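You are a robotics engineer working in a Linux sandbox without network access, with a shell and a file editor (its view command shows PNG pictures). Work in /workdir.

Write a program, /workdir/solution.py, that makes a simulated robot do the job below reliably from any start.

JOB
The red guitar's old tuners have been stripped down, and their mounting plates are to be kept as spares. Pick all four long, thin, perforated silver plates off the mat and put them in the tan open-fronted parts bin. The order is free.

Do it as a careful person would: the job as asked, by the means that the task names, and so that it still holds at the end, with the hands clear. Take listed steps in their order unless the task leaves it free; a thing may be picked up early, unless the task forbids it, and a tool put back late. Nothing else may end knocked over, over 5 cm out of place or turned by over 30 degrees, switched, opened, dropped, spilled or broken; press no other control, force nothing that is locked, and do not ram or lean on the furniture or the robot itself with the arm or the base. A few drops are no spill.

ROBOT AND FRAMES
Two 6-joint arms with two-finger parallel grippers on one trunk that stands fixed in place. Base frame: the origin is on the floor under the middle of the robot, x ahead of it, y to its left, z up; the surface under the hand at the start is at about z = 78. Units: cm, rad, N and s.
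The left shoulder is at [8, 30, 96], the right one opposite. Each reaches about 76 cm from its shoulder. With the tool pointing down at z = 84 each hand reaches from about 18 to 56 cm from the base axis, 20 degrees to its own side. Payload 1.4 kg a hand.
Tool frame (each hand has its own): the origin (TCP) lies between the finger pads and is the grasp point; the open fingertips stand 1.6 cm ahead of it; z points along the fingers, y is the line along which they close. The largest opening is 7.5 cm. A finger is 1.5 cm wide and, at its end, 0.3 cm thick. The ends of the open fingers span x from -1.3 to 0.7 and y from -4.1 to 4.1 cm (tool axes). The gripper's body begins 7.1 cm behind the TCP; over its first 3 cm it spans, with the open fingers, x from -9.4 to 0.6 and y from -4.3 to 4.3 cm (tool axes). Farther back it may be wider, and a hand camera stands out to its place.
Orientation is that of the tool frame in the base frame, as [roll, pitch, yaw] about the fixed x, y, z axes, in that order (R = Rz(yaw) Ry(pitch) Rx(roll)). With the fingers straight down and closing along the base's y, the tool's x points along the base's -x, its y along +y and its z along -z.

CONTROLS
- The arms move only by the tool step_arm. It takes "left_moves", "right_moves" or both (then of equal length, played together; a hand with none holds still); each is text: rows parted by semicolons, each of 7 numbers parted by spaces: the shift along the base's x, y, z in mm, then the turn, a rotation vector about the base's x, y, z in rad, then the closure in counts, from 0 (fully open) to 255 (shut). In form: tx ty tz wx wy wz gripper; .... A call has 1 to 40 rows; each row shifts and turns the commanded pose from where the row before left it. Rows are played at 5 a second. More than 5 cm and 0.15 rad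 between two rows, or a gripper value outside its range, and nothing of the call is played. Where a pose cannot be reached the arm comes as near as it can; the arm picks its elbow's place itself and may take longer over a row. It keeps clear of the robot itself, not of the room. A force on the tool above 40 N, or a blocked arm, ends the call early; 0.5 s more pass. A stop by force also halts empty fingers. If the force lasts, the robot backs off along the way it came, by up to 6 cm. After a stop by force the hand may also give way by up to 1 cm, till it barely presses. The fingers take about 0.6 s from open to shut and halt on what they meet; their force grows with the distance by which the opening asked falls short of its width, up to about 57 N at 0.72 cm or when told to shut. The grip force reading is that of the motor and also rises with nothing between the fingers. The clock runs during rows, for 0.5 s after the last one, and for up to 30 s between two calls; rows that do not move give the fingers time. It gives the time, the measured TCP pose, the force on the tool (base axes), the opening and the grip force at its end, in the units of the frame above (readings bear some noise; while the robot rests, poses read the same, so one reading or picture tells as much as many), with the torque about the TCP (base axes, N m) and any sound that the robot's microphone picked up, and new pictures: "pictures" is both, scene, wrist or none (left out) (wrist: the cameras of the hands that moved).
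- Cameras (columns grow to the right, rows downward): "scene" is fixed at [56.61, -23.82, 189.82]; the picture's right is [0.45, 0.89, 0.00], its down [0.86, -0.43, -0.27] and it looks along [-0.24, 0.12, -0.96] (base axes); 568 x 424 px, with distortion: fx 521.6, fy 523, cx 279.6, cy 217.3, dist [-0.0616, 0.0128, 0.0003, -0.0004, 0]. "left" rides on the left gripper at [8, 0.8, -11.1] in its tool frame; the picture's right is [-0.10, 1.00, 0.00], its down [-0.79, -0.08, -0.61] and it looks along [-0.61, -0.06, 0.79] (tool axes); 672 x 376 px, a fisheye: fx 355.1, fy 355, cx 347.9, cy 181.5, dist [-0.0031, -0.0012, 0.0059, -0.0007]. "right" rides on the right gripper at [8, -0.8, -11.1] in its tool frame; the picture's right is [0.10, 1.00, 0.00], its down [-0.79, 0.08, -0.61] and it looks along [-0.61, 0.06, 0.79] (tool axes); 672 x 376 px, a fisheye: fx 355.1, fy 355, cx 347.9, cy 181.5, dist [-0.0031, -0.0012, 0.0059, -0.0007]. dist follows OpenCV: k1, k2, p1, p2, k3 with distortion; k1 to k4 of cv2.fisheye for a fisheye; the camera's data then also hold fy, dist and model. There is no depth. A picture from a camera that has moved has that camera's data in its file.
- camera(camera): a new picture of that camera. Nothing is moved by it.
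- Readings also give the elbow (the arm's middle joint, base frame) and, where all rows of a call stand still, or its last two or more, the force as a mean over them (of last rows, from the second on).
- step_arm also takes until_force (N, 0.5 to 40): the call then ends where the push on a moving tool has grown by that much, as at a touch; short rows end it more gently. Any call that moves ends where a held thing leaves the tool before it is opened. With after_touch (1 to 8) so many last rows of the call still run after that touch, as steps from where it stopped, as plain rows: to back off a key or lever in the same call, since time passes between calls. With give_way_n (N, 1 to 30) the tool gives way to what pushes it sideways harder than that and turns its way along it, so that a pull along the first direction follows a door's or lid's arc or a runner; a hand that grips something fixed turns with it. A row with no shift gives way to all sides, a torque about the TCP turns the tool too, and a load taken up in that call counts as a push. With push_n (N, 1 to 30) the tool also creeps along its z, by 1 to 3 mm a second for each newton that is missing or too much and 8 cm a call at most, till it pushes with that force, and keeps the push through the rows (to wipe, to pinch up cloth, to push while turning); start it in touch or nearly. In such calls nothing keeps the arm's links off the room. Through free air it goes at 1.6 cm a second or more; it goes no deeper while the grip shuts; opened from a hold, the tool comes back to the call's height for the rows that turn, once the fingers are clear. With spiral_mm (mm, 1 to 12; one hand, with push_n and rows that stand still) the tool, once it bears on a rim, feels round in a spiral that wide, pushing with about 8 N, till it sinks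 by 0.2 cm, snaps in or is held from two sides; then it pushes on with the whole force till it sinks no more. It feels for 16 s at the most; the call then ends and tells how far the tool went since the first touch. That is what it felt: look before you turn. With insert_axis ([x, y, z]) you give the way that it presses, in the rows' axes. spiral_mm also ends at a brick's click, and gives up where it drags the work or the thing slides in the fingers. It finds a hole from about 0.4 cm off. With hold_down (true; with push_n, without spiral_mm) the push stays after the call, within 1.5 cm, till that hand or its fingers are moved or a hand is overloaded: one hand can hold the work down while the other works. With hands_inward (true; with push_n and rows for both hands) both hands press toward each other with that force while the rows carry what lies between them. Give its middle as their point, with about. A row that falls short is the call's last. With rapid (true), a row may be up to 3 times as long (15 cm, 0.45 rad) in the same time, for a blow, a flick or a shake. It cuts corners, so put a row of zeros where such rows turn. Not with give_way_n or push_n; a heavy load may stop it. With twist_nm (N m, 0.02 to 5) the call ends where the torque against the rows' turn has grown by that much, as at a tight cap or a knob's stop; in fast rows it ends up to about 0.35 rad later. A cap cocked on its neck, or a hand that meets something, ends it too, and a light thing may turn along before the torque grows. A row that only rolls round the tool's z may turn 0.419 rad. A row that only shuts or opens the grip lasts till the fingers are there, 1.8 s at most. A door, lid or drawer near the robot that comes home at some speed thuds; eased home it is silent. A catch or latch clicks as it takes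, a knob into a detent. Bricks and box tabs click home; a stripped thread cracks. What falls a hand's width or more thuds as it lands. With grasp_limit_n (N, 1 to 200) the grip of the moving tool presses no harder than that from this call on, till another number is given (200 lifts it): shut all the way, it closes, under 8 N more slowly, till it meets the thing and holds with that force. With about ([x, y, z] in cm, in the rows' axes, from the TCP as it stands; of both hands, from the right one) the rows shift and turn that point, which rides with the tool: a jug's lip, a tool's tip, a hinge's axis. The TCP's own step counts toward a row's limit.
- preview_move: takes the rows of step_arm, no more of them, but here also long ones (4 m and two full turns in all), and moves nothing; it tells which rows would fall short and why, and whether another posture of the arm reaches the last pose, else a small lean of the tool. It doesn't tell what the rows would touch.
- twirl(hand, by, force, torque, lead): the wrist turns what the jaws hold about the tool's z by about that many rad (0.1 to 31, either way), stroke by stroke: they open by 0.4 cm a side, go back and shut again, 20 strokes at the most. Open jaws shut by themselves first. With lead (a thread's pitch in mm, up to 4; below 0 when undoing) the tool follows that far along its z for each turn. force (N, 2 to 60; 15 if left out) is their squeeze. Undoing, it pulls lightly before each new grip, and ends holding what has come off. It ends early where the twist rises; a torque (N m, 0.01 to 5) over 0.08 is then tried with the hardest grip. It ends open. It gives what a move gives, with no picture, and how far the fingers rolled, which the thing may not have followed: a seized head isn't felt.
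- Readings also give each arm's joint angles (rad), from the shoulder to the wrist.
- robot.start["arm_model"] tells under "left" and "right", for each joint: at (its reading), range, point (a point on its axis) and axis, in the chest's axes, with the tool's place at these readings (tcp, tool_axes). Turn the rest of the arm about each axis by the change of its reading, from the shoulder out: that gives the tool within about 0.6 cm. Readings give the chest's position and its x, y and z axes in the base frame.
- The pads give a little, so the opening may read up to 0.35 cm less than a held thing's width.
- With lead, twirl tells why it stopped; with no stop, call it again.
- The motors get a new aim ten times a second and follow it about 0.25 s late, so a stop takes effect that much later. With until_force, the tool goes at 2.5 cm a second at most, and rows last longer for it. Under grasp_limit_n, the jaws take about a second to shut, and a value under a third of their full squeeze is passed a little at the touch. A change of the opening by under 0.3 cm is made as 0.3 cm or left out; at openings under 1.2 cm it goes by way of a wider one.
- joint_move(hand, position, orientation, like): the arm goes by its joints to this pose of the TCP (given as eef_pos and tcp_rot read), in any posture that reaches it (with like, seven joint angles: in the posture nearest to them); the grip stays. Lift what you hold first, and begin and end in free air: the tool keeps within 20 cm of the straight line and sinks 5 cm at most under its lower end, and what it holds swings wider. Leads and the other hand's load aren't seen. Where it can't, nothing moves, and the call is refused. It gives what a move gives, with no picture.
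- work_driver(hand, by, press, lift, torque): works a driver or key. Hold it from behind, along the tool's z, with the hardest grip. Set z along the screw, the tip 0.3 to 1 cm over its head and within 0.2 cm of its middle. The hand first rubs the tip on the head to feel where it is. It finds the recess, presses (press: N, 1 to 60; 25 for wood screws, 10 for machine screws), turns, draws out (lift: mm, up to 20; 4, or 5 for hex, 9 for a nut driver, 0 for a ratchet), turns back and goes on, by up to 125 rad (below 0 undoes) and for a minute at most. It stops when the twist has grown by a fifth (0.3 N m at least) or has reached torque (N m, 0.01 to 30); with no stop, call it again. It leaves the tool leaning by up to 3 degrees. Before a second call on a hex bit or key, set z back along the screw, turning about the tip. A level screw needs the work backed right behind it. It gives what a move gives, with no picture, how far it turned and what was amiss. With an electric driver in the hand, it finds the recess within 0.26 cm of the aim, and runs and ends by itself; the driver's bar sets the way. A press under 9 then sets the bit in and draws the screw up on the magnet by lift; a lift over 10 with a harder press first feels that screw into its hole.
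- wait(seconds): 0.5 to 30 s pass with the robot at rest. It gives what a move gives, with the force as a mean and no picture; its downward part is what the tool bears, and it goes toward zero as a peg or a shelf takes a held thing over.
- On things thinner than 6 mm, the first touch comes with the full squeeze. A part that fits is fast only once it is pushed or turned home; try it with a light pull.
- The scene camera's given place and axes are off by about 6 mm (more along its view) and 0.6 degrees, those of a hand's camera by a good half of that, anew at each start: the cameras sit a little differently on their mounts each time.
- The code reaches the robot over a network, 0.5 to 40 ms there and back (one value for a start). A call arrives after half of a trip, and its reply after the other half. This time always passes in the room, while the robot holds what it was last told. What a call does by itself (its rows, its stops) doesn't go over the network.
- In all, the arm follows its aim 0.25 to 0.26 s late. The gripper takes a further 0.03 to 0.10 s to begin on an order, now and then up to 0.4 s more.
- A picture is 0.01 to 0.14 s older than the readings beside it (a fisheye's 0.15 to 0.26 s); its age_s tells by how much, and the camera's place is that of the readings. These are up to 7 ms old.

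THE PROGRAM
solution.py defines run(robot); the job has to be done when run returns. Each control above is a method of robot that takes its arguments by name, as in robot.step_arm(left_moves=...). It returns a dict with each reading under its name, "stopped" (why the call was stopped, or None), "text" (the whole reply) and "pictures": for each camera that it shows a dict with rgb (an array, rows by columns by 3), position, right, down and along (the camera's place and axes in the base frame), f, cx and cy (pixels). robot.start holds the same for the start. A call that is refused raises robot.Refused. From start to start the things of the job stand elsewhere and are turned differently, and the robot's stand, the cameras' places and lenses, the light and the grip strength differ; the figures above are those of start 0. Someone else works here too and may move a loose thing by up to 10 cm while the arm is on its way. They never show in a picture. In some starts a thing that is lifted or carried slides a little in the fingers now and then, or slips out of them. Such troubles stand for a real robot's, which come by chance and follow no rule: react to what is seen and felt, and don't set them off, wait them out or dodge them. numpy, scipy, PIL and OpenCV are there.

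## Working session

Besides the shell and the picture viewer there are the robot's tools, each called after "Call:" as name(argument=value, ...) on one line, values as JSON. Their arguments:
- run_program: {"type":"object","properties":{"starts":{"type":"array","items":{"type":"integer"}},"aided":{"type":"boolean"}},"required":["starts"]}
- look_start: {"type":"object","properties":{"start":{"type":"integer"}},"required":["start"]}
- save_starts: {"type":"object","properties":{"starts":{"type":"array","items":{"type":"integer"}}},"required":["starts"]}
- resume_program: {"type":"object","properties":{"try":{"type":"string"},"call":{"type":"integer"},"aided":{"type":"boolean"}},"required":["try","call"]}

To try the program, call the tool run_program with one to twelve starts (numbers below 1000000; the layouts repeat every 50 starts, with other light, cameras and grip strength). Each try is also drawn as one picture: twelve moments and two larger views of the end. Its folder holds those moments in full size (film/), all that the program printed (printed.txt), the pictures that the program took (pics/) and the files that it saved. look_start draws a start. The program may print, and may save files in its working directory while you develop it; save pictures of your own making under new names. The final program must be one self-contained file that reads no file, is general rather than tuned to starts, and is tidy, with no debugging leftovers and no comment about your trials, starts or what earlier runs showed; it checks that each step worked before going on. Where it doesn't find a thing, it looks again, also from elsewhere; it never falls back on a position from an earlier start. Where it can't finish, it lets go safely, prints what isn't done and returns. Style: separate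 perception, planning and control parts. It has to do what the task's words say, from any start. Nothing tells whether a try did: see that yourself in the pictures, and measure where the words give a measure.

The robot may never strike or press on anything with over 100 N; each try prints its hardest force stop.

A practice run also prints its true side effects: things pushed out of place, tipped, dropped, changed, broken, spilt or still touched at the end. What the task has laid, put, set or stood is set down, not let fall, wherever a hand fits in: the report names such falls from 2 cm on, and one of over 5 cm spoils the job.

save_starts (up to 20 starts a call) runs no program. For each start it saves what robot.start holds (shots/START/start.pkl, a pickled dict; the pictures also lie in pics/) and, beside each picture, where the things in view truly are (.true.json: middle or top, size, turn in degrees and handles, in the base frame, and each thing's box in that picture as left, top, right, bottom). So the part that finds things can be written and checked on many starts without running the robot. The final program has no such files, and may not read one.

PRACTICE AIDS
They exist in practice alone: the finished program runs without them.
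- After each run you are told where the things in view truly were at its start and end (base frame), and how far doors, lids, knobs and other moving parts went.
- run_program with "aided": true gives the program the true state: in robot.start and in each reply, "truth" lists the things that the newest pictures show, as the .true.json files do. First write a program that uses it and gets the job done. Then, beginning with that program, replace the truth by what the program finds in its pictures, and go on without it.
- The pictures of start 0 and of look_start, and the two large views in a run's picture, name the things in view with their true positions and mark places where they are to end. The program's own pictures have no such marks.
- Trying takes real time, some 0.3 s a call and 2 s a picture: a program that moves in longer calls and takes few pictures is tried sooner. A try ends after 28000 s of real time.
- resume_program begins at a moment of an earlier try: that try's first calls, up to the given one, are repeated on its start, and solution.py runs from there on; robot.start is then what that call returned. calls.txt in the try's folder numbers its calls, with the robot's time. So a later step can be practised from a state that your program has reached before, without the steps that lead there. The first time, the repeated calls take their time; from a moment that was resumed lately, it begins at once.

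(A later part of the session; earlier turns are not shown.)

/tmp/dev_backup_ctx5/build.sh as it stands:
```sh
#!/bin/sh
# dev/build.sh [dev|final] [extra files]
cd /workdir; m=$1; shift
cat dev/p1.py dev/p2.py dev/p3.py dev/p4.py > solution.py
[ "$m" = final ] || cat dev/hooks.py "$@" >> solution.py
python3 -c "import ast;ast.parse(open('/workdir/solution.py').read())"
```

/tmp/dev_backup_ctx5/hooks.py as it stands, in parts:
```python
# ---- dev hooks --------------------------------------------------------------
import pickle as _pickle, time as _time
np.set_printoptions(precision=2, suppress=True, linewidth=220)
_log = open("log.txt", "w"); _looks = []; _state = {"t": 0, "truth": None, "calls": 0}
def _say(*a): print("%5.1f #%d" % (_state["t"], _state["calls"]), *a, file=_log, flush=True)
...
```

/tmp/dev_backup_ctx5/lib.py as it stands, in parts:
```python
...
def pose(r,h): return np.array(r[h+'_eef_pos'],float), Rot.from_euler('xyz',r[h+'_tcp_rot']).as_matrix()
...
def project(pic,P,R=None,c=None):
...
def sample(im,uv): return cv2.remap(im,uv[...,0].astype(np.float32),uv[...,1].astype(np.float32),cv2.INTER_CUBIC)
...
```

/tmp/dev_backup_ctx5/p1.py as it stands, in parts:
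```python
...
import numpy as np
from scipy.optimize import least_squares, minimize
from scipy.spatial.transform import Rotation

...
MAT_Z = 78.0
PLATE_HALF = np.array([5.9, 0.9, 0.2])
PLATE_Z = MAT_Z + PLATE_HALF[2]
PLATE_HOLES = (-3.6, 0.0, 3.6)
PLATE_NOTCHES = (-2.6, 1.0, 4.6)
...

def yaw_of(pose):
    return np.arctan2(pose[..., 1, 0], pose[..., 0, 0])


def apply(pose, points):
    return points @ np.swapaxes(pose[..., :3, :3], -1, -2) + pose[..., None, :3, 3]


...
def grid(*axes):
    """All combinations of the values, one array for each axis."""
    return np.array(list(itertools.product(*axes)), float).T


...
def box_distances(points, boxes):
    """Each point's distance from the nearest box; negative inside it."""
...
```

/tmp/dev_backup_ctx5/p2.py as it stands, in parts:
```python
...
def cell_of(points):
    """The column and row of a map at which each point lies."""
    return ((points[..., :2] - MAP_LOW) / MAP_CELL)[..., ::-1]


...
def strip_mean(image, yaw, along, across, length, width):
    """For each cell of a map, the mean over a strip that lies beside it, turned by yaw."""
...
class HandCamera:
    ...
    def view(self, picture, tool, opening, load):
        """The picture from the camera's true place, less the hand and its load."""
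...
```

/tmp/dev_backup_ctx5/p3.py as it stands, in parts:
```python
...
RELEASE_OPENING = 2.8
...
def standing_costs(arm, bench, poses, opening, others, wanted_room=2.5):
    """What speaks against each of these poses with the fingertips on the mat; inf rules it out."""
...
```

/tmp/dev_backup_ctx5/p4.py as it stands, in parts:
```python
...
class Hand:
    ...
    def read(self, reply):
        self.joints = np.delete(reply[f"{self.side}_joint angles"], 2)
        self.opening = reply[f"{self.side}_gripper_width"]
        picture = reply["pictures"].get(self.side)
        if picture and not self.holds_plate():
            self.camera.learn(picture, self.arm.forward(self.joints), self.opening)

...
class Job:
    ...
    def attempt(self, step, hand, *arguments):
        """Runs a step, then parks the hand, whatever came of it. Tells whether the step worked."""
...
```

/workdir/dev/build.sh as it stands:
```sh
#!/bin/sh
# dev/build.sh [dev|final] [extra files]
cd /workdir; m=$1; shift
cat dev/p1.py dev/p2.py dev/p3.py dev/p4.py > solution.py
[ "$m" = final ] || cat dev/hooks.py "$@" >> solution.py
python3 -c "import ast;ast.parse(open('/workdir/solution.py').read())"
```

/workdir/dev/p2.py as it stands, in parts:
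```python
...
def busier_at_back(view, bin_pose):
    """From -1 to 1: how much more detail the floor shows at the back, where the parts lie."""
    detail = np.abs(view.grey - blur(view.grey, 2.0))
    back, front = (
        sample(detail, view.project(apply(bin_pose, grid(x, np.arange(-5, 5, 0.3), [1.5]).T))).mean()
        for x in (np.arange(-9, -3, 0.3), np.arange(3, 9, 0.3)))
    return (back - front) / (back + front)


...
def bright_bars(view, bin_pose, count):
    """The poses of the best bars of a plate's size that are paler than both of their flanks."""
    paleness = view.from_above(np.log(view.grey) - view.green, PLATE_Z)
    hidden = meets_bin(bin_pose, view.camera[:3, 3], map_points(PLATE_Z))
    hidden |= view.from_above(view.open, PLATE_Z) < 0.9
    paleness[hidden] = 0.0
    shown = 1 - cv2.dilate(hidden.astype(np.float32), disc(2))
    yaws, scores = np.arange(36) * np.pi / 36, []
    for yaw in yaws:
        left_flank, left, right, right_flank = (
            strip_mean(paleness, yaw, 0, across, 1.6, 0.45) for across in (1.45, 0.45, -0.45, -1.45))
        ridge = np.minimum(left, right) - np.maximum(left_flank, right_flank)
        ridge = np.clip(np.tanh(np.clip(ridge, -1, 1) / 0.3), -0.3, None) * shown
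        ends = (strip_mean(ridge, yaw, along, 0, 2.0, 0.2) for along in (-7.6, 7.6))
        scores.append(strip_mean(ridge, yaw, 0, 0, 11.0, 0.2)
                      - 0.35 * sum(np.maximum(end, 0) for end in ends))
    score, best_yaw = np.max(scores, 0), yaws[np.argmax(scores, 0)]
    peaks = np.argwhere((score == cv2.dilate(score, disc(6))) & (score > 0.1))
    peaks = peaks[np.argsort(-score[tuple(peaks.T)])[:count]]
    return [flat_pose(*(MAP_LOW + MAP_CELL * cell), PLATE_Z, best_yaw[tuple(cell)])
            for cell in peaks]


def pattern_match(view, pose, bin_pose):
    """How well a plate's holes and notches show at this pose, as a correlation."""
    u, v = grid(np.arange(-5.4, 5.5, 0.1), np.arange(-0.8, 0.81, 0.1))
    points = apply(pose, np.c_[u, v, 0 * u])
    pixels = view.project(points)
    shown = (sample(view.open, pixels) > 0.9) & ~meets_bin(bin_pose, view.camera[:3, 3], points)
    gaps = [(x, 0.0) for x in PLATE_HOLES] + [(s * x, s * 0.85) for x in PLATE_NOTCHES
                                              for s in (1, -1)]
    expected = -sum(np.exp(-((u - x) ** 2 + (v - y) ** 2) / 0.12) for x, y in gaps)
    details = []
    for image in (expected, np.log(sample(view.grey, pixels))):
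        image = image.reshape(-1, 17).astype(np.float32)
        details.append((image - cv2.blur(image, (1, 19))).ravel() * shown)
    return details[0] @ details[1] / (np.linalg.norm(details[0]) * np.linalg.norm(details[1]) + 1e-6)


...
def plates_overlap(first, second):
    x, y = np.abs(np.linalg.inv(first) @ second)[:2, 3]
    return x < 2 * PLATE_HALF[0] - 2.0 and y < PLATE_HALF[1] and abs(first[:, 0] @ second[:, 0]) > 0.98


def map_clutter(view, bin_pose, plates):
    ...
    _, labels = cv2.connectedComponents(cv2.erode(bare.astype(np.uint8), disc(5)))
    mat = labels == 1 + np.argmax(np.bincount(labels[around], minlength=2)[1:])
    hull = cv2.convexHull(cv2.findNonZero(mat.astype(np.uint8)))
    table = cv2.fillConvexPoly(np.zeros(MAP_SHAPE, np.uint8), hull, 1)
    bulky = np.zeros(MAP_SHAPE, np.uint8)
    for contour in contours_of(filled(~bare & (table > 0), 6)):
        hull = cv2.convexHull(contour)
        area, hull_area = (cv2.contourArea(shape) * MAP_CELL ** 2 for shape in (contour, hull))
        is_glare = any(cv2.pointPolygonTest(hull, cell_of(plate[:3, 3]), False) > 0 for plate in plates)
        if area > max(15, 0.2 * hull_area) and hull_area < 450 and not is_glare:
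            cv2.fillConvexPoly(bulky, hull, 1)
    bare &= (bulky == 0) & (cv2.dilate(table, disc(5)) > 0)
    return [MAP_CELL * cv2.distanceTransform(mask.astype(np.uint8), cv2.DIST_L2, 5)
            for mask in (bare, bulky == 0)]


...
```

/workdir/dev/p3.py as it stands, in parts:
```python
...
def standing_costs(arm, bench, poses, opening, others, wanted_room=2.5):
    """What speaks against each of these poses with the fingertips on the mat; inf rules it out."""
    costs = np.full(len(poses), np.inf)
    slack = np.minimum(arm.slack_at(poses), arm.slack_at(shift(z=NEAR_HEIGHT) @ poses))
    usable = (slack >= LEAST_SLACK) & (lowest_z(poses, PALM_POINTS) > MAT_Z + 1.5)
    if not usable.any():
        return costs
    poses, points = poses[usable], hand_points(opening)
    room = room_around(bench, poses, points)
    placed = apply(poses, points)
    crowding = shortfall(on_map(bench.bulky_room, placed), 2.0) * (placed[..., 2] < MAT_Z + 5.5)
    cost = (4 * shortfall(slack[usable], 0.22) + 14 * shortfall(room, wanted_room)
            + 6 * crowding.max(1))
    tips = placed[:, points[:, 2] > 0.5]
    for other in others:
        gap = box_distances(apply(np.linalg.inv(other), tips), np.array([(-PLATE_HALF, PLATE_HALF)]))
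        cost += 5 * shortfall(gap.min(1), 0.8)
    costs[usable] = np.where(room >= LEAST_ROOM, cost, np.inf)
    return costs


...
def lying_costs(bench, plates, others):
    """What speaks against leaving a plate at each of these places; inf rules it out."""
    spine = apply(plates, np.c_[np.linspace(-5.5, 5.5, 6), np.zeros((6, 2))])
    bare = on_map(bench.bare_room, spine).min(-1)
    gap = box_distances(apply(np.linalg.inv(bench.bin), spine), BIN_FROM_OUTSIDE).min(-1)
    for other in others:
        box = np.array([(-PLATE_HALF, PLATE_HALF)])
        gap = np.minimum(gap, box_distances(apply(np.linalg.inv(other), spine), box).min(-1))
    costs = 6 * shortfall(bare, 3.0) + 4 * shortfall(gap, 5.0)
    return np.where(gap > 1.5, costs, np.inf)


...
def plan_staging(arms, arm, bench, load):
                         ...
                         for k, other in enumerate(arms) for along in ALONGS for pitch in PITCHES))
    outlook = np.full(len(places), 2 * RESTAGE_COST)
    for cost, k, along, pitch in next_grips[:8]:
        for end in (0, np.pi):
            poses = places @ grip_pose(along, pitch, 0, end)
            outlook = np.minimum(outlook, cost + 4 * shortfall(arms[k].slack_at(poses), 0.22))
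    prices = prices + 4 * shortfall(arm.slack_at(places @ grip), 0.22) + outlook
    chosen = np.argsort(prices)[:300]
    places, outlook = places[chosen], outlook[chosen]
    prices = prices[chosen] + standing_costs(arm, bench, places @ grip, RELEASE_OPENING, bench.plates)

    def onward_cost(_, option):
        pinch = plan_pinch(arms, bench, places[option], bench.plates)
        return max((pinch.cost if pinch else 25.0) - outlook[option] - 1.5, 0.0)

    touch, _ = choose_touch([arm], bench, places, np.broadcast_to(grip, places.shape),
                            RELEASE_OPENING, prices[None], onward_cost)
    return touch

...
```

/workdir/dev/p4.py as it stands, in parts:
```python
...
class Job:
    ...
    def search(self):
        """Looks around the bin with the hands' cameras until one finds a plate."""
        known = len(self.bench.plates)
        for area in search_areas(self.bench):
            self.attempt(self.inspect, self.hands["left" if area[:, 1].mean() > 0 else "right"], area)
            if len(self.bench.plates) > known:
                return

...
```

```bash
cd /workdir; python3 - <<'E'
def sub(f,a,b):
    s=open(f).read(); assert s.count(a)==1,(f,a,s.count(a)); open(f,'w').write(s.replace(a,b))
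p1,p2,p3,p4=['dev/p%d.py'%i for i in (1,2,3,4)]
sub(p1,"from scipy.optimize import least_squares, minimize\n","")
sub(p1,'''def yaw_of(pose):
    return np.arctan2(pose[..., 1, 0], pose[..., 0, 0])


''','')
sub('dev/hooks.py','import pickle as _pickle, time as _time\n','import pickle as _pickle, time as _time\ndef yaw_of(pose): return np.arctan2(pose[..., 1, 0], pose[..., 0, 0])\n')
sub(p1,'PLATE_Z = MAT_Z + PLATE_HALF[2]\n','PLATE_SOLID = np.array([(-PLATE_HALF, PLATE_HALF)])\nPLATE_Z = MAT_Z + PLATE_HALF[2]\n')
sub(p2,'''    back, front = (
        sample(detail, view.project(apply(bin_pose, grid(x, np.arange(-5, 5, 0.3), [1.5]).T))).mean()
        for x in (np.arange(-9, -3, 0.3), np.arange(3, 9, 0.3)))
''','''    halves = (apply(bin_pose, grid(x, np.arange(-5, 5, 0.3), [1.5]).T)
              for x in (np.arange(-9, -3, 0.3), np.arange(3, 9, 0.3)))
    back, front = (sample(detail, view.project(half)).mean() for half in halves)
''')
sub(p2,'''        left_flank, left, right, right_flank = (
            strip_mean(paleness, yaw, 0, across, 1.6, 0.45) for across in (1.45, 0.45, -0.45, -1.45))
''','''        left_flank, left, right, right_flank = (strip_mean(paleness, yaw, 0, across, 1.6, 0.45)
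                                                for across in (1.45, 0.45, -0.45, -1.45))
''')
sub(p2,'''    return details[0] @ details[1] / (np.linalg.norm(details[0]) * np.linalg.norm(details[1]) + 1e-6)
''','''    return details[0] @ details[1] / (np.linalg.norm(details, axis=1).prod() + 1e-6)
''')
sub(p2,'''    return x < 2 * PLATE_HALF[0] - 2.0 and y < PLATE_HALF[1] and abs(first[:, 0] @ second[:, 0]) > 0.98
''','''    parallel = abs(first[:, 0] @ second[:, 0]) > 0.98
    return parallel and x < 2 * PLATE_HALF[0] - 2.0 and y < PLATE_HALF[1]
''')
sub(p2,'''        is_glare = any(cv2.pointPolygonTest(hull, cell_of(plate[:3, 3]), False) > 0 for plate in plates)
''','''        is_glare = any(cv2.pointPolygonTest(hull, cell_of(plate[:3, 3]), False) > 0
                       for plate in plates)
''')
sub(p3,"np.array([(-PLATE_HALF, PLATE_HALF)]))\n        cost +=","PLATE_SOLID)\n        cost +=")
sub(p3,'''        box = np.array([(-PLATE_HALF, PLATE_HALF)])
        gap = np.minimum(gap, box_distances(apply(np.linalg.inv(other), spine), box).min(-1))
''','''        apart = box_distances(apply(np.linalg.inv(other), spine), PLATE_SOLID)
        gap = np.minimum(gap, apart.min(-1))
''')
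sub(p3,'''    places, outlook = places[chosen], outlook[chosen]
    prices = prices[chosen] + standing_costs(arm, bench, places @ grip, RELEASE_OPENING, bench.plates)
''','''    places, outlook, prices = places[chosen], outlook[chosen], prices[chosen]
    prices += standing_costs(arm, bench, places @ grip, RELEASE_OPENING, bench.plates)
''')
sub(p4,'''            self.attempt(self.inspect, self.hands["left" if area[:, 1].mean() > 0 else "right"], area)
''','''            side = "left" if area[:, 1].mean() > 0 else "right"
            self.attempt(self.inspect, self.hands[side], area)
''')
E
cat > dev/h_hidden.py <<'E'


# ---- dev hack: the scene camera misses the plate nearest to the bin ----------
_find_plates = find_plates
_hide = {}
def find_plates(view, bin_pose):
    plates = _find_plates(view, bin_pose)
    if view.lens["model"] != "fisheye":
        if "at" not in _hide and plates:
            _hide["at"] = min(plates, key=lambda p: np.linalg.norm(p[:2, 3] - bin_pose[:2, 3]))[:2, 3]
            _say("HIDING", _hide["at"])
        plates = [p for p in plates if np.linalg.norm(p[:2, 3] - _hide["at"]) > 1.5]
    else:
        _say("HANDFOUND", [p[:2, 3] for p in plates])
    return plates
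E
dev/build.sh dev dev/h_hidden.py; awk 'length > 100 {print FILENAME": "FNR}' dev/p[1-4].py
```

```text
(no output)
```

Call:
run_program(starts=[150,154,162], aided=true)

```text
start 150: the program ran to its end; ended at 400 s after 159 calls; force stops 0; side effects: none; picture: runs/020_start150/film.png
truly, at the start (base frame, cm): tuner plate middle [31.0, -45.5, 78.2], turned -66.0 degrees; parts bin middle [33.4, -23.7, 84.2], turned -157.0 degrees; tuner plate middle [21.6, -36.8, 78.2], turned -75.0 degrees; tuner plate middle [54.7, -21.4, 78.2], turned -55.0 degrees; tuner plate middle [39.5, -1.6, 78.2], turned -151.0 degrees; red guitar low E-string tuning key middle [19.7, -71.2, 85.0], turned to 0.0 degrees (shut 0.0, open 360.0); red guitar A-string tuning key middle [23.5, -70.6, 84.5], turned to 0.0 degrees (shut 0.0, open 360.0); low E tuner middle [20.6, -73.7, 85.0], turned to -0.0 degrees (shut -1.0, open 1.0); low E string post middle [21.1, -73.7, 86.7], turned to -0.0 degrees (shut 0.0, open 360.0); A tuner middle [24.3, -73.1, 84.4], turned to -0.0 degrees (shut -1.0, open 1.0); A string post middle [24.9, -73.2, 86.2], turned to -0.0 degrees (shut 0.0, open 360.0); tuner washer middle [27.6, -70.5, 78.0], turned 94.0 degrees; loose string post middle [33.1, -65.7, 78.3], turned 151.0 degrees; tuner washer middle [28.2, -73.4, 78.0], turned 37.0 degrees; high E string post middle [21.8, -78.6, 86.7], turned to 0.0 degrees (shut 0.0, open 360.0); B string post middle [25.5, -78.2, 86.2], turned to 0.0 degrees (shut 0.0, open 360.0)
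truly, at the end (base frame, cm): tuner plate middle [32.7, -19.6, 79.0], turned -67.0 degrees; parts bin middle [33.4, -23.7, 84.2], turned -157.0 degrees; tuner plate middle [30.3, -20.0, 78.8], turned -64.0 degrees; tuner plate middle [32.7, -19.2, 78.6], turned -66.0 degrees; tuner plate middle [31.0, -20.2, 78.6], turned 115.0 degrees; red guitar low E-string tuning key middle [19.7, -71.2, 85.0], turned to 0.0 degrees (shut 0.0, open 360.0); low E string post middle [21.1, -73.7, 86.7], turned to -0.0 degrees (shut 0.0, open 360.0); low E tuner middle [20.6, -73.7, 85.0], turned to -0.0 degrees (shut -1.0, open 1.0); red guitar A-string tuning key middle [23.5, -70.6, 84.5], turned to 0.0 degrees (shut 0.0, open 360.0); A string post middle [24.9, -73.2, 86.2], turned to -0.0 degrees (shut 0.0, open 360.0); high E string post middle [21.8, -78.6, 86.7], turned to 0.0 degrees (shut 0.0, open 360.0); A tuner middle [24.3, -73.1, 84.4], turned to -0.0 degrees (shut -1.0, open 1.0); red guitar D-string tuning key middle [27.3, -69.9, 83.9], turned to 0.0 degrees (shut 0.0, open 360.0); D string post middle [28.7, -72.5, 85.7], turned to -0.0 degrees (shut 0.0, open 360.0); B string post middle [25.5, -78.2, 86.2], turned to 0.0 degrees (shut 0.0, open 360.0); G string post middle [29.4, -77.9, 85.7], turned to 0.0 degrees (shut 0.0, open 360.0)
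truly, parts that move: red guitar low E-string tuning key turns from 0 (shut) to 360 (open) degrees: 0 at the start, 0 to 0 on the way, 0 at the end; red guitar A-string tuning key turns from 0 (shut) to 360 (open) degrees: 0 at the start, 0 to 0 on the way, 0 at the end; low E tuner turns from -1 (shut) to 1 (open) degrees: -0 at the start, -0 to -0 on the way, -0 at the end; low E string post turns from 0 (shut) to 360 (open) degrees: -0 at the start, -0 to -0 on the way, -0 at the end; A tuner turns from -1 (shut) to 1 (open) degrees: -0 at the start, -0 to -0 on the way, -0 at the end; A string post turns from 0 (shut) to 360 (open) degrees: -0 at the start, -0 to -0 on the way, -0 at the end; high E string post turns from 0 (shut) to 360 (open) degrees: 0 at the start, 0 to 0 on the way, 0 at the end; B string post turns from 0 (shut) to 360 (open) degrees: 0 at the start, 0 to 0 on the way, 0 at the end
right hand: the plate has left the fingers
right hand: the arm fell short of its aim
All four plates were laid in the bin, and none is left on the mat.

start 154: the program ran to its end; ended at 579 s after 189 calls; force stops 0; side effects: plate was dropped, not set down; tuner plate was let fall 6 cm into its place; picture: runs/020_start154/film.png
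truly, at the start (base frame, cm): tuner plate middle [59.8, -12.5, 78.2], turned -16.0 degrees; parts bin middle [51.5, 5.2, 84.2], turned 97.0 degrees; tuner plate middle [45.7, -9.7, 78.2], turned 3.0 degrees; tuner plate middle [68.1, 22.8, 78.2], turned -143.0 degrees; tuner plate middle [39.6, 32.2, 78.2], turned 12.0 degrees; stock tuner middle [43.1, 8.2, 79.5], turned 0.0 degrees; stock tuner middle [47.3, 8.8, 79.5], turned -18.0 degrees; stock tuner key middle [44.6, 6.4, 79.6], turned to 0.0 degrees (shut 0.0, open 360.0); stock tuner key middle [48.1, 6.6, 79.6], turned to 0.0 degrees (shut 0.0, open 360.0); stock tuner middle [43.8, 2.8, 79.5], turned -9.0 degrees; stock tuner middle [48.0, 3.4, 79.5], turned -28.0 degrees; stock tuner key middle [45.0, 0.8, 79.6], turned to 0.0 degrees (shut 0.0, open 360.0); stock tuner key middle [48.5, 1.1, 79.6], turned to 0.0 degrees (shut 0.0, open 360.0); steel parts dish middle [71.0, 37.0, 80.1], turned -90.0 degrees; red guitar low E-string tuning key middle [74.3, -36.4, 85.0], turned to 0.0 degrees (shut 0.0, open 360.0); red guitar A-string tuning key middle [76.5, -33.3, 84.5], turned to 0.0 degrees (shut 0.0, open 360.0)
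truly, at the end (base frame, cm): tuner plate middle [56.1, 7.7, 78.6], turned 7.0 degrees; parts bin middle [51.5, 5.2, 84.2], turned 97.0 degrees; tuner plate middle [56.5, 5.9, 79.0], turned 11.0 degrees; tuner plate middle [63.6, 26.0, 78.2], turned 166.0 degrees; tuner plate middle [56.7, 4.7, 78.6], turned 4.0 degrees; red guitar's saddle middle [39.7, -89.8, 88.3], turned -128.0 degrees; red cutaway guitar middle [59.2, -64.4, 83.3], turned -128.0 degrees
truly, parts that move: stock tuner key turns from 0 (shut) to 360 (open) degrees: 0 at the start, 0 to 0 on the way, 0 at the end; stock tuner key turns from 0 (shut) to 360 (open) degrees: 0 at the start, 0 to 0 on the way, 0 at the end; stock tuner key turns from 0 (shut) to 360 (open) degrees: 0 at the start, 0 to 0 on the way, 0 at the end; stock tuner key turns from 0 (shut) to 360 (open) degrees: 0 at the start, 0 to 0 on the way, 0 at the end; red guitar low E-string tuning key turns from 0 (shut) to 360 (open) degrees: 0 at the start, 0 to 0 on the way, 0 at the end; red guitar A-string tuning key turns from 0 (shut) to 360 (open) degrees: 0 at the start, 0 to 0 on the way, 0 at the end; low E tuner turns from -1 (shut) to 1 (open) degrees: -0 at the start, -0 to -0 on the way, -0 at the end; low E string post turns from 0 (shut) to 360 (open) degrees: -0 at the start, -0 to -0 on the way, -0 at the end
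left hand: the plate has left the fingers
right hand: the plate isn't where it was
Not done: 3 of 4 plates were laid in the bin, and no more are found.

start 162: the program ran to its end; ended at 306 s after 119 calls; force stops 0; side effects: none; picture: runs/020_start162/film.png
truly, at the start (base frame, cm): tuner plate middle [56.0, -14.9, 78.2], turned -84.0 degrees; parts bin middle [41.2, 3.9, 84.2], turned -84.0 degrees; tuner plate middle [45.8, -11.0, 78.2], turned 8.0 degrees; tuner plate middle [39.5, 20.0, 78.2], turned -129.0 degrees; tuner plate middle [41.6, 32.7, 78.2], turned -100.0 degrees; stock tuner key middle [44.3, 7.9, 79.6], turned to 0.0 degrees (shut 0.0, open 360.0); stock tuner key middle [47.8, 8.1, 79.6], turned to 0.0 degrees (shut 0.0, open 360.0); stock tuner middle [44.8, 5.6, 79.5], turned 151.0 degrees; stock tuner middle [49.0, 6.1, 79.5], turned 169.0 degrees; steel parts dish middle [66.0, 32.0, 80.1], turned -90.0 degrees; stock tuner key middle [44.5, 2.4, 79.6], turned to 0.0 degrees (shut 0.0, open 360.0); stock tuner key middle [48.1, 2.5, 79.6], turned to 0.0 degrees (shut 0.0, open 360.0); stock tuner middle [45.3, 0.2, 79.5], turned 160.0 degrees; red guitar low E-string tuning key middle [69.3, -41.4, 85.0], turned to 0.0 degrees (shut 0.0, open 360.0); stock tuner middle [49.5, 0.7, 79.5], turned 178.0 degrees; red guitar A-string tuning key middle [71.5, -38.3, 84.5], turned to 0.0 degrees (shut 0.0, open 360.0)
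truly, at the end (base frame, cm): tuner plate middle [37.0, 4.7, 78.8], turned 4.0 degrees; parts bin middle [41.2, 3.9, 84.2], turned -85.0 degrees; tuner plate middle [37.4, 2.0, 79.0], turned 7.0 degrees; tuner plate middle [37.1, 2.4, 78.8], turned -173.0 degrees; tuner plate middle [37.4, 4.1, 78.6], turned -176.0 degrees; red cutaway guitar middle [54.2, -69.4, 83.3], turned -128.0 degrees
truly, parts that move: stock tuner key turns from 0 (shut) to 360 (open) degrees: 0 at the start, 0 to 0 on the way, 0 at the end; stock tuner key turns from 0 (shut) to 360 (open) degrees: 0 at the start, 0 to 0 on the way, 0 at the end; stock tuner key turns from 0 (shut) to 360 (open) degrees: 0 at the start, 0 to 0 on the way, 0 at the end; stock tuner key turns from 0 (shut) to 360 (open) degrees: 0 at the start, 0 to 0 on the way, 0 at the end; red guitar low E-string tuning key turns from 0 (shut) to 360 (open) degrees: 0 at the start, 0 to 0 on the way, 0 at the end; red guitar A-string tuning key turns from 0 (shut) to 360 (open) degrees: 0 at the start, 0 to 0 on the way, 0 at the end; low E tuner turns from -1 (shut) to 1 (open) degrees: -0 at the start, -0 to -0 on the way, -0 at the end; low E string post turns from 0 (shut) to 360 (open) degrees: -0 at the start, -0 to -0 on the way, -0 at the end
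All four plates were laid in the bin, and none is left on the mat.
```

```bash
cd /workdir; cut -c1-170 runs/020_start154/log.txt
```

```text
 10.5 #5 HIDING [45.93 -9.43]
 10.5 #5 survey [52.13  5.39] 6 [(69.1, 22.9, 36), (60.1, -12.5, 163), (40.6, 32.8, 11)] laid 0
 20.3 #7 look0 l h22.5 OK d [ 0.23 -0.12  0.03] 5.3 surp 2.0 mount [-0.36 -0.2   0.4 ] B69:0.96 98:0.98 98:1.00 34:0.91
 26.8 #9 survey [52.13  5.39] 6 [(69.1, 22.9, 36), (60.1, -12.5, 163), (40.6, 32.8, 11)] laid 0
 37.0 #11 look1 r h16.6 OK d [ 0.92 -1.15 -1.21] 4.5 surp 2.2 mount [ 0.28 -0.04 -0.2 ] B69:0.94 98:1.00 98:0.86
 44.5 #13 survey [52.13  5.39] 6 [(69.1, 22.9, 36), (60.1, -12.5, 163), (40.6, 32.8, 11)] laid 0
 44.5 #13 TOUCH left  plate [40.56 32.81] cost 1.8 at [2.48 0.  ] pitch 25 roll 0 room 16.5 slack 0.37
 55.4 #15 look2 l h14.5 OK d [ 0.75 -0.31  0.25] 1.5 surp 2.8 mount [-0.36 -0.28  0.6 ] B44:0.91 82:0.98 3:1.00
 58.9 #17 look3 l h5.4 OK d [ 0.13 -0.03 -0.13] 0.4 surp 1.2 mount [-0.36 -0.28  0.6 ] B60:0.88 60:1.00
 61.4 #19 look4 l h1.2 OK d [ 0.08 -0.01 -0.04] 0.3 surp 1.0 mount [-0.36 -0.28  0.6 ] B33:1.00 83:0.99
 61.4 #19 settled [-0.03  0.04 -0.14] 0.4
 64.2 #22 pressed h-0.21 over 1.16 slid [0.06 0.08] F [-0.5, 0.4, 8.2]
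 65.5 #23 opening 0.0 1.73
 68.7 #24 LAY cost 1.4 room 1.3 at [ 4.26 -1.43  0.97]
 72.0 #26 look5 l h14.8 OK d [-0.28  0.2   0.24] 1.3 surp 2.6 mount [-0.36 -0.28  0.6 ] B42:0.98 88:1.00
 78.3 #30 pressed h0.28 over 1.85 slid [-0.08 -0.05] F [3.8, -2.0, 4.3]
 79.7 #31 opening 2.8 2.81
 90.1 #35 survey [52.14  5.39] 6 [(69.1, 22.9, 36), (60.1, -12.5, 163)] laid 1
 90.1 #35 TOUCH right  plate [ 60.06 -12.5 ] cost 3.8 at [ 4.23 -0.  ] pitch 33 roll 0 room 4.7 slack 0.17
100.6 #37 look6 r h14.6 OK d [-0.   -0.17 -0.05] 0.1 surp 0.5 mount [ 0.28 -0.04 -0.2 ] B13:0.92 7:1.00
103.9 #39 look7 r h5.9 OK d [0.06 0.11 0.36] 0.9 surp 2.2 mount [ 0.2  -0.04 -0.2 ] B24:0.88 56:0.86
106.6 #41 look8 r h1.3 OK d [-0.04 -0.06 -0.19] 0.3 surp 1.5 mount [ 0.28 -0.04 -0.2 ] B18:0.94 68:0.85
109.0 #44 settled [-0.06 -0.01 -0.14] 0.4
111.8 #47 pressed h-0.20 over 1.65 slid [-0.11 -0.04] F [-2.4, -1.6, 3.5]
113.2 #48 opening 0.0 1.73
116.3 #49 LAY cost 2.7 room 1.5 at [4.14 2.03 1.47]
116.3 #49 rebase [ 0.   -0.94  0.31 -0.06  0.    0.  ]
119.1 #51 rebase [ 0.   -0.02  0.81 -1.19  0.   -0.1 ]
119.1 #51 look9 r h14.6 OK d [-0.31 -0.23 -0.22] 1.0 surp 2.1 mount [ 0.28 -0.04 -0.2 ] B36:0.83
125.6 #55 pressed h-0.06 over 1.64 slid [0.04 0.03] F [1.2, 1.5, 2.1]
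126.9 #56 opening 2.8 2.81
139.0 #60 survey [52.14  5.39] 6 [(69.1, 22.9, 36)] laid 2
139.0 #60 TOUCH left rake [0.   6.95] plate [69.09 22.87] cost 9.4 at [-3.12 -2.68] pitch 40 roll -12 room 2.8 slack 0.17
139.0 #60 rebase [ 0.   -0.26  1.26 -0.34  0.    0.  ]
149.8 #62 rebase [-0.05  0.    0.06 -0.73 -0.59  0.  ]
149.8 #62 look10 l h14.7 BAD d [-0.09 -0.14  0.02] 0.4 surp 0.7 mount [-0.36 -0.28  0.6 ] B12:0.75
153.1 #64 look11 l h4.8 OK d [ 0.01  0.16 -0.29] 1.0 surp 2.8 mount [-0.36 -0.28  0.6 ] B18:0.94 92:0.99
155.6 #66 look12 l h1.4 OK d [ 0.02  0.09 -0.03] 0.4 surp 1.2 mount [-0.36 -0.28  0.6 ] B16:0.75 54:1.00
158.0 #69 settled [-0.01 -0.04  0.06] 0.2
160.6 #72 pressed h-0.22 over 1.59 slid [0.23 0.03] F [0.1, 0.6, 3.7]
177.8 #81 survey [52.14  5.39] 6 [(68.1, 24.6, 161)] laid 2
177.8 #81 TOUCH left  plate [68.06 24.64] cost 4.7 at [ 2.37 -0.03] pitch 40 roll 4 room 6.3 slack 0.11
187.4 #83 look13 l h15.3 OK d [ 0.28 -0.15  0.26] 1.3 surp 2.9 mount [-0.36 -0.28  0.6 ] B21:0.95
190.9 #85 look14 l h5.5 OK d [ 0.05 -0.09 -0.13] 0.8 surp 2.4 mount [-0.36 -0.28  0.6 ] B26:0.96 64:0.98
193.6 #87 look15 l h1.4 OK d [ 0.06 -0.15 -0.17] 0.7 surp 2.2 mount [-0.36 -0.28  0.6 ] B14:0.93 60:0.98
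197.2 #91 settled [ 0.04 -0.06  0.14] 0.3
199.9 #94 pressed h-0.27 over 1.65 slid [ 0.2  -0.02] F [-5.8, 0.4, 3.4]
201.2 #95 opening 0.0 1.69
204.1 #96 STOP t: 204.1 / left_eef_pos: [65.07, 24.7, 90.4] / left_tcp_rot: [3.105, 0.681, 2.801] / left_ft_force: [0.4, 0.4, -0.4] / left_ft_torque: [0.0, -0.02, 0.04] /
204.1 #96 PRINT left hand: the plate has left the fingers
211.2 #99 survey [52.14  5.39] 6 [] laid 2
219.9 #101 look16 l h17.9 OK d [0.01 0.45 0.19] 1.1 surp 2.3 mount [-0.36 -0.28  0.6 ] B90:0.91
219.9 #101 HANDFOUND []
233.8 #104 look17 l h17.6 OK d [-0.03  0.08  0.13] 0.3 surp 1.4 mount [-0.36 -0.28  0.6 ] B83:0.89
233.8 #104 HANDFOUND []
249.1 #107 rebase [ 0.    0.54 -0.86  0.6   0.    0.  ]
249.1 #107 look18 r h17.7 OK d [0.34 0.08 0.08] 0.6 surp 1.5 mount [ 0.28 -0.04 -0.2 ] B75:0.89
249.1 #107 HANDFOUND []
264.4 #110 look19 l h17.5 OK d [-0.17  0.01 -0.01] 0.4 surp 1.0 mount [-0.36 -0.36  0.8 ] B84:0.98
264.4 #110 HANDFOUND []
279.7 #113 look20 r h17.7 OK d [ 0.04  0.12 -0.05] 0.3 surp 1.0 mount [ 0.28 -0.04 -0.2 ] B71:0.89
279.7 #113 HANDFOUND [array([45.79, -9.22])]
288.5 #114 TOUCH right  plate [45.79 -9.22] cost 10.0 at [ 4.23 -0.03] pitch 33 roll 4 room 2.4 slack 0.49
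300.9 #116 look21 r h14.6 OK d [-0.27 -0.12 -0.02] 0.5 surp 1.4 mount [ 0.28 -0.04 -0.2 ] B46:0.93
304.2 #118 look22 r h5.5 BAD d [0.04 0.08 0.1 ] 0.3 surp 0.8 mount [ 0.28 -0.04 -0.2 ] B30:1.00 37:0.00
304.2 #118 PRINT right hand: the plate isn't where it was
312.5 #121 survey [52.14  5.39] 6 [(50.5, -13.8, 5)] laid 2
312.5 #121 TOUCH right  plate [ 50.46 -13.77] cost 3.7 at [4.17 0.  ] pitch 40 roll 0 room 6.9 slack 0.49
324.2 #123 look23 r h14.5 OK d [ 0.23 -0.04  0.08] 0.5 surp 1.2 mount [ 0.28 -0.04 -0.2 ] B31:0.87
327.5 #125 rebase [-0.03  0.    0.73 -0.58  0.    0.  ]
327.5 #125 look24 r h5.7 OK d [ 0.13  0.1  -0.  ] 0.5 surp 1.2 mount [ 0.28 -0.04 -0.2 ] B43:0.95 33:1.00
330.0 #127 look25 r h0.9 OK d [ 0.04  0.03 -0.01] 0.2 surp 1.0 mount [ 0.28 -0.04 -0.2 ] B26:0.92 68:0.88
332.4 #130 settled [-0.1  -0.05 -0.18] 0.1
334.3 #132 pressed h-0.25 over 0.88 slid [0.04 0.07] F [-2.3, -0.9, 5.9]
335.6 #133 opening 0.0 1.73
338.8 #134 LAY cost 2.2 room 1.0 at [4.19 0.06 0.9 ]
341.6 #136 look26 r h14.6 OK d [-0.34 -0.18 -0.01] 0.7 surp 1.4 mount [ 0.28 -0.04 -0.2 ] B31:0.84
346.7 #139 pressed h0.63 over 1.30 slid [0.2  0.19] F [3.2, 2.0, 3.2]
348.0 #140 opening 2.8 2.81
359.9 #144 survey [52.14  5.39] 6 [] laid 3
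368.8 #146 look27 l h17.8 OK d [0.01 0.12 0.2 ] 0.4 surp 1.2 mount [-0.36 -0.36  0.8 ] B89:0.85
368.8 #146 HANDFOUND []
382.7 #149 look28 l h17.6 OK d [-0.    0.03  0.02] 0.3 surp 0.6 mount [-0.36 -0.36  0.8 ] B84:0.86
382.7 #149 HANDFOUND []
397.9 #152 look29 r h17.4 OK d [ 0.32  0.08 -0.  ] 0.5 surp 1.4 mount [ 0.28 -0.04 -0.2 ] B76:0.87
397.9 #152 HANDFOUND []
413.1 #155 look30 l h17.3 OK d [-0.17 -0.03 -0.13] 0.4 surp 1.0 mount [-0.36 -0.36  0.8 ] B84:0.99
413.1 #155 HANDFOUND []
428.3 #158 look31 r h17.3 OK d [ 0.04  0.08 -0.09] 0.3 surp 1.1 mount [ 0.28 -0.04 -0.2 ] B74:0.92
428.3 #158 HANDFOUND []
442.9 #161 look32 l h17.6 OK d [ 0.08 -0.06  0.03] 0.2 surp 0.7 mount [-0.36 -0.36  0.8 ] B74:0.99
442.9 #161 HANDFOUND []
456.6 #164 look33 l h17.5 OK d [ 0.12  0.08 -0.07] 0.2 surp 1.1 mount [-0.36 -0.36  0.8 ] B66:0.89
456.6 #164 HANDFOUND []
470.9 #167 look34 r h17.2 OK d [0.05 0.03 0.02] 0.2 surp 0.6 mount [ 0.28 -0.04 -0.2 ] B59:0.98
470.9 #167 HANDFOUND []
484.9 #170 look35 l h17.5 OK d [-0.32 -0.15  0.08] 0.9 surp 2.0 mount [-0.36 -0.36  0.8 ] B41:0.90
484.9 #170 HANDFOUND []
498.6 #173 look36 l h17.1 OK d [ 0.35 -0.11 -0.24] 0.8 surp 1.9 mount [-0.36 -0.36  0.8 ] B58:0.90
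498.6 #173 HANDFOUND []
511.8 #176 look37 l h17.5 OK d [0.04 0.01 0.14] 0.2 surp 0.8 mount [-0.36 -0.44  1.  ] B56:0.98
511.8 #176 HANDFOUND []
525.5 #179 look38 r h17.2 OK d [ 0.06 -0.07 -0.02] 0.4 surp 0.7 mount [ 0.28 -0.04 -0.2 ] B40:1.00
525.5 #179 HANDFOUND []
540.1 #182 look39 r h17.3 OK d [-0.13  0.04  0.06] 0.2 surp 0.8 mount [ 0.28 -0.04 -0.2 ] B80:0.99
540.1 #182 HANDFOUND []
555.3 #185 look40 r h17.9 OK d [-0.26 -0.18  0.06] 0.5 surp 1.5 mount [ 0.28 -0.04 -0.2 ] B48:0.88
555.3 #185 HANDFOUND []
570.9 #188 look41 l h17.6 OK d [0.01 0.2  0.2 ] 0.6 surp 1.2 mount [-0.36 -0.44  1.  ] B92:0.97
570.9 #188 HANDFOUND []
578.7 #189 PRINT Not done: 3 of 4 plates were laid in the bin, and no more are found.
578.7 #189 cpu 93
```

```bash
cd /workdir; cut -c1-170 runs/020_start150/log.txt | grep -vE "settled|opening|pressed"
```

```text
  9.6 #5 HIDING [ 20.96 -37.5 ]
  9.6 #5 survey [ 32.92 -24.2 ] 113 [(54.2, -22.1, 124), (39.0, -2.3, 29), (30.4, -46.3, 114)] laid 0
 21.1 #7 rebase [ 0.    0.78 -1.19  0.05  0.    0.  ]
 21.1 #7 look0 l h21.1 OK d [-0.29  1.03 -1.54] 5.2 surp 2.0 mount [0.2 0.2 0.6] B61:0.98 98:0.97 51:0.98
 29.3 #9 survey [ 32.92 -24.2 ] 113 [(54.2, -22.1, 124), (39.0, -2.3, 29), (30.4, -46.3, 114)] laid 0
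 36.5 #11 look1 r h17.1 OK d [-0.5  -0.55 -0.12] 2.8 surp 1.9 mount [-0.36  0.04  0.4 ] B40:0.90 98:1.00 98:1.00
 40.3 #13 survey [ 32.92 -24.2 ] 113 [(54.2, -22.1, 124), (39.0, -2.3, 29), (30.4, -46.3, 114)] laid 0
 40.3 #13 TOUCH right  plate [ 54.23 -22.07] cost 0.8 at [ 0.69 -0.  ] pitch 16 roll 0 room 7.2 slack 0.23
 53.3 #15 look2 r h14.5 OK d [ 0.05 -0.29 -0.02] 0.7 surp 1.1 mount [-0.28  0.12  0.6 ] B30:0.97 54:1.00
 56.6 #17 look3 r h5.3 OK d [ 0.04 -0.03 -0.12] 0.6 surp 1.3 mount [-0.28  0.12  0.6 ] B26:0.88 82:1.00
 59.1 #19 rebase [ 0.    0.    1.02 -0.86  0.    0.  ]
 59.1 #19 look4 r h1.4 OK d [-0.01 -0.05 -0.02] 0.4 surp 0.9 mount [-0.28  0.12  0.6 ] B24:0.96 89:0.92
 65.7 #23 LAY cost 0.8 room 2.0 at [ 4.28 -0.85  0.78]
 65.7 #23 rebase [ 0.    0.   -0.67  0.52  0.    0.  ]
 68.7 #25 look5 r h14.8 OK d [-0.02  0.18  0.17] 0.5 surp 1.0 mount [-0.28  0.12  0.6 ] B39:0.97
 83.9 #33 survey [ 32.92 -24.19] 113 [(39.0, -2.3, 29), (30.4, -46.3, 114)] laid 1
 83.9 #33 TOUCH right  plate [39.05 -2.26] cost 0.8 at [0.54 0.  ] pitch 8 roll 0 room 3.5 slack 0.35
 97.6 #35 rebase [ 0.    0.54 -1.69  0.88  0.    0.  ]
 97.6 #35 look6 r h14.3 OK d [-0.13 -0.23 -0.19] 0.7 surp 1.2 mount [-0.28  0.12  0.6 ] 63:1.00
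100.9 #37 look7 r h5.6 OK d [ 0.14  0.06 -0.19] 0.4 surp 1.1 mount [-0.36  0.04  0.4 ] B2:0.00 76:1.00
103.4 #39 look8 r h0.9 OK d [ 0.1   0.11 -0.12] 0.6 surp 1.2 mount [-0.36  0.04  0.4 ] B2:0.00 91:0.98
111.5 #45 LAY cost 0.8 room 2.0 at [4.27 0.91 0.79]
116.1 #47 look9 r h14.9 OK d [-0.03  0.15  0.28] 0.7 surp 1.4 mount [-0.36  0.04  0.4 ] B36:0.94
131.1 #55 survey [ 32.92 -24.19] 113 [(30.4, -46.3, 114)] laid 2
131.1 #55 TOUCH right  plate [ 30.36 -46.26] cost 1.1 at [ 1.26 -0.  ] pitch -8 roll 0 room 2.9 slack 0.47
138.5 #57 look10 r h14.6 OK d [0.32 0.48 0.08] 1.1 surp 1.8 mount [-0.36  0.04  0.4 ] B22:0.91 88:1.00
141.8 #59 look11 r h5.5 OK d [ 0.09  0.13 -0.1 ] 0.2 surp 1.1 mount [-0.36  0.12  0.2 ] B9:1.00 88:0.98
144.2 #61 look12 r h1.1 OK d [-0.01  0.1   0.05] 0.3 surp 1.2 mount [-0.36  0.12  0.2 ] B4:1.00 86:0.92
151.6 #66 LAY cost 0.9 room 1.5 at [ 4.3  -0.98  0.91]
154.9 #68 look13 r h14.5 OK d [-0.26 -0.25 -0.03] 1.2 surp 1.6 mount [-0.36  0.12  0.2 ] B30:1.00
170.1 #76 survey [ 32.91 -24.19] 113 [] laid 3
176.6 #78 look14 r h17.7 OK d [-0.01  0.09  0.05] 0.5 surp 0.7 mount [-0.36  0.12  0.2 ] B53:0.96
176.6 #78 HANDFOUND []
186.9 #81 rebase [ 0.    0.    0.    0.    0.   -1.11]
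186.9 #81 look15 r h17.6 OK d [-0.08 -0.21 -0.02] 0.6 surp 1.3 mount [-0.36  0.12  0.2 ] B74:0.84
186.9 #81 HANDFOUND []
199.6 #84 rebase [ 0.    0.12 -0.85  0.88  0.    0.  ]
199.6 #84 look16 r h17.4 OK d [ 0.01 -0.21  0.04] 0.3 surp 1.0 mount [-0.36  0.12  0.2 ] B49:0.94
199.6 #84 HANDFOUND [array([ 20.92, -37.35])]
207.7 #85 TOUCH right  plate [ 20.92 -37.35] cost 8.5 at [2.34 0.01] pitch 8 roll -4 room 3.6 slack 0.10
207.7 #85 rebase [ 0.    0.    0.66 -0.54  0.    0.2 ]
213.0 #87 look17 r h14.5 OK d [ 0.1   0.26 -0.25] 0.8 surp 1.8 mount [-0.36  0.12  0.2 ] B32:0.81 54:0.98
216.3 #89 look18 r h5.4 OK d [ 0.22 -0.04 -0.19] 0.5 surp 1.6 mount [-0.36  0.12  0.2 ] B28:0.96 68:0.88
218.8 #91 rebase [0.3  0.   0.   0.   0.   0.72]
218.8 #91 look19 r h1.0 OK d [ 0.12 -0.04  0.02] 0.6 surp 1.3 mount [-0.28  0.12  0.6 ] B20:0.95 76:0.92
225.0 #96 STOP t: 225.0 / left_eef_pos: [12.55, 66.4, 99.6] / left_tcp_rot: [-3.135, 0.501, -1.74] / left_ft_force: [-0.6, -0.2, 0.3] / left_ft_torque: [-0.01, 0.0, 0.01]
225.0 #96 PRINT right hand: the plate has left the fingers
230.1 #99 survey [ 32.91 -24.19] 113 [] laid 3
236.8 #101 look20 r h17.9 OK d [-0.38  0.08  0.36] 0.9 surp 2.0 mount [-0.28  0.12  0.6 ] B64:0.98
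236.8 #101 HANDFOUND []
247.2 #104 look21 r h17.8 OK d [-0.1  -0.19  0.1 ] 0.6 surp 1.5 mount [-0.28  0.12  0.6 ] B81:0.75
247.2 #104 HANDFOUND []
259.8 #107 look22 r h17.9 OK d [ 0.22 -0.17  0.21] 0.6 surp 1.2 mount [-0.28  0.12  0.6 ] B50:0.96
259.8 #107 HANDFOUND [array([ 21.04, -37.92])]
268.0 #108 TOUCH right  plate [ 21.04 -37.92] cost 9.2 at [ 2.34 -0.01] pitch 8 roll 4 room 2.2 slack 0.08
276.6 #110 rebase [1.   0.   0.61 0.   0.   0.  ]
276.6 #110 look23 r h14.6 OK d [ 0.11 -0.01 -0.18] 0.4 surp 1.3 mount [-0.28  0.12  0.6 ] B61:1.00 44:0.86
279.9 #112 look24 r h5.2 OK d [ 0.05  0.08 -0.18] 0.5 surp 1.2 mount [-0.28  0.12  0.6 ] B37:0.92 59:0.95
281.4 #113 TEXT ["right hand out of reach, approached as far as the arm can: row 4 (row 4: the arm would meet the robot's body; short by 0.9 cm and 0.035 rad)"]
282.4 #114 rebase [-1.36  2.07  1.47 -5.87 -0.12 -3.46]
282.4 #114 look25 r h1.8 OK d [-0.03  0.09 -0.09] 0.2 surp 1.1 mount [-0.28  0.12  0.6 ] B24:0.96 68:0.91
284.5 #116 TEXT ["right hand out of reach, approached as far as the arm can: row 2 (row 2: the arm would meet the robot's body; short by 0.4 cm and 0.0 rad)"]
285.2 #117 TEXT ["right hand out of reach, approached as far as the arm can: row 1 (row 1: the arm would meet the robot's body; short by 0.4 cm and 0.0 rad)"]
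286.0 #118 TEXT ["right hand out of reach, approached as far as the arm can: row 1 (row 1: the arm would meet the robot's body; short by 0.4 cm and 0.0 rad)"]
286.0 #118 PRINT right hand: the arm fell short of its aim
295.0 #121 survey [ 32.91 -24.19] 113 [] laid 3
295.0 #121 rebase [ 0.    0.   -0.63  0.    0.    0.  ]
301.6 #123 look26 r h17.6 OK d [-0.06  0.37  0.09] 1.1 surp 1.5 mount [-0.36  0.04  0.4 ] B52:0.98
301.6 #123 HANDFOUND []
307.1 #124 rebase [0.  0.  0.  0.  0.  0.8]
311.8 #126 look27 r h17.7 OK d [ 0.02 -0.13  0.06] 0.6 surp 1.1 mount [-0.36  0.12  0.2 ] B73:0.77
311.8 #126 HANDFOUND []
324.4 #129 look28 r h17.6 OK d [ 0.08 -0.13  0.1 ] 0.4 surp 0.7 mount [-0.36  0.04  0.4 ] B51:0.96
324.4 #129 HANDFOUND []
338.5 #132 look29 r h17.6 OK d [-0.01  0.1  -0.06] 0.2 surp 0.6 mount [-0.36  0.04  0.4 ] B40:0.93
338.5 #132 HANDFOUND []
353.1 #135 look30 r h17.8 OK d [0.13 0.04 0.03] 0.7 surp 1.5 mount [-0.28  0.12  0.6 ] B66:0.94
353.1 #135 HANDFOUND [array([ 21.02, -38.03])]
361.4 #136 TOUCH right  plate [ 21.02 -38.03] cost 10.1 at [3.06 0.01] pitch -8 roll -4 room 4.4 slack 0.14
361.4 #136 rebase [ 0.    0.    0.98 -0.14  0.    0.  ]
366.9 #138 look31 r h14.2 OK d [ 0.28  0.14 -0.12] 0.7 surp 1.4 mount [-0.28  0.12  0.6 ] B33:0.76 82:0.99
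370.2 #140 look32 r h5.3 OK d [ 0.07  0.05 -0.01] 0.5 surp 1.1 mount [-0.28  0.12  0.6 ] B23:0.96 72:0.97
372.7 #142 look33 r h0.8 OK d [0.05 0.03 0.03] 0.2 surp 0.7 mount [-0.28  0.12  0.6 ] B18:1.00 70:0.96
380.0 #147 LAY cost 1.8 room 1.2 at [4.44 1.16 1.36]
383.2 #149 look34 r h14.5 OK d [-0.19 -0.12  0.11] 0.5 surp 1.3 mount [-0.28  0.12  0.6 ] B31:1.00
399.5 #159 survey [ 32.91 -24.19] 113 [] laid 4
399.5 #159 PRINT All four plates were laid in the bin, and none is left on the mat.
399.5 #159 cpu 71
```

```bash
cd /workdir; ls runs/020_start154/pics | tail -80 | tr '\n' ' '; ls runs/020_start154/film; grep -n "camera" runs/020_start154/calls.txt | cut -c1-100
```

```text
145_scene.json 145_scene.png 147_right.json 147_right.png 147_scene.json 147_scene.png 149_right.json 149_right.png 149_scene.json 149_scene.png 151_right.json 151_right.png 151_scene.json 151_scene.png 160_right.json 160_right.png 160_scene.json 160_scene.png 169_scene.json 169_scene.png 171_left.json 171_left.png 171_scene.json 171_scene.png 174_left.json 174_left.png 174_scene.json 174_scene.png 177_right.json 177_right.png 177_scene.json 177_scene.png 180_left.json 180_left.png 180_scene.json 180_scene.png 183_right.json 183_right.png 183_scene.json 183_scene.png 186_left.json 186_left.png 186_scene.json 186_scene.png 189_left.json 189_left.png 189_scene.json 189_scene.png 192_right.json 192_right.png 192_scene.json 192_scene.png 195_left.json 195_left.png 195_scene.json 195_scene.png 198_left.json 198_left.png 198_scene.json 198_scene.png 201_left.json 201_left.png 201_scene.json 201_scene.png 204_right.json 204_right.png 204_scene.json 204_scene.png 207_right.json 207_right.png 207_scene.json 207_scene.png 210_right.json 210_right.png 210_scene.json 210_scene.png 213_left.json 213_left.png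 213_scene.json 213_scene.png 00_0s.png
01_54s.png
02_90s.png
03_150s.png
04_233s.png
05_279s.png
06_324s.png
07_360s.png
08_428s.png
09_512s.png
10_540s.png
11_579s.png
5:5 10.5 s camera
9:9 26.8 s camera
13:13 44.6 s camera
35:35 90.2 s camera
60:60 139.0 s camera
81:81 177.9 s camera
99:99 211.2 s camera
121:121 312.5 s camera
144:144 359.9 s camera
```

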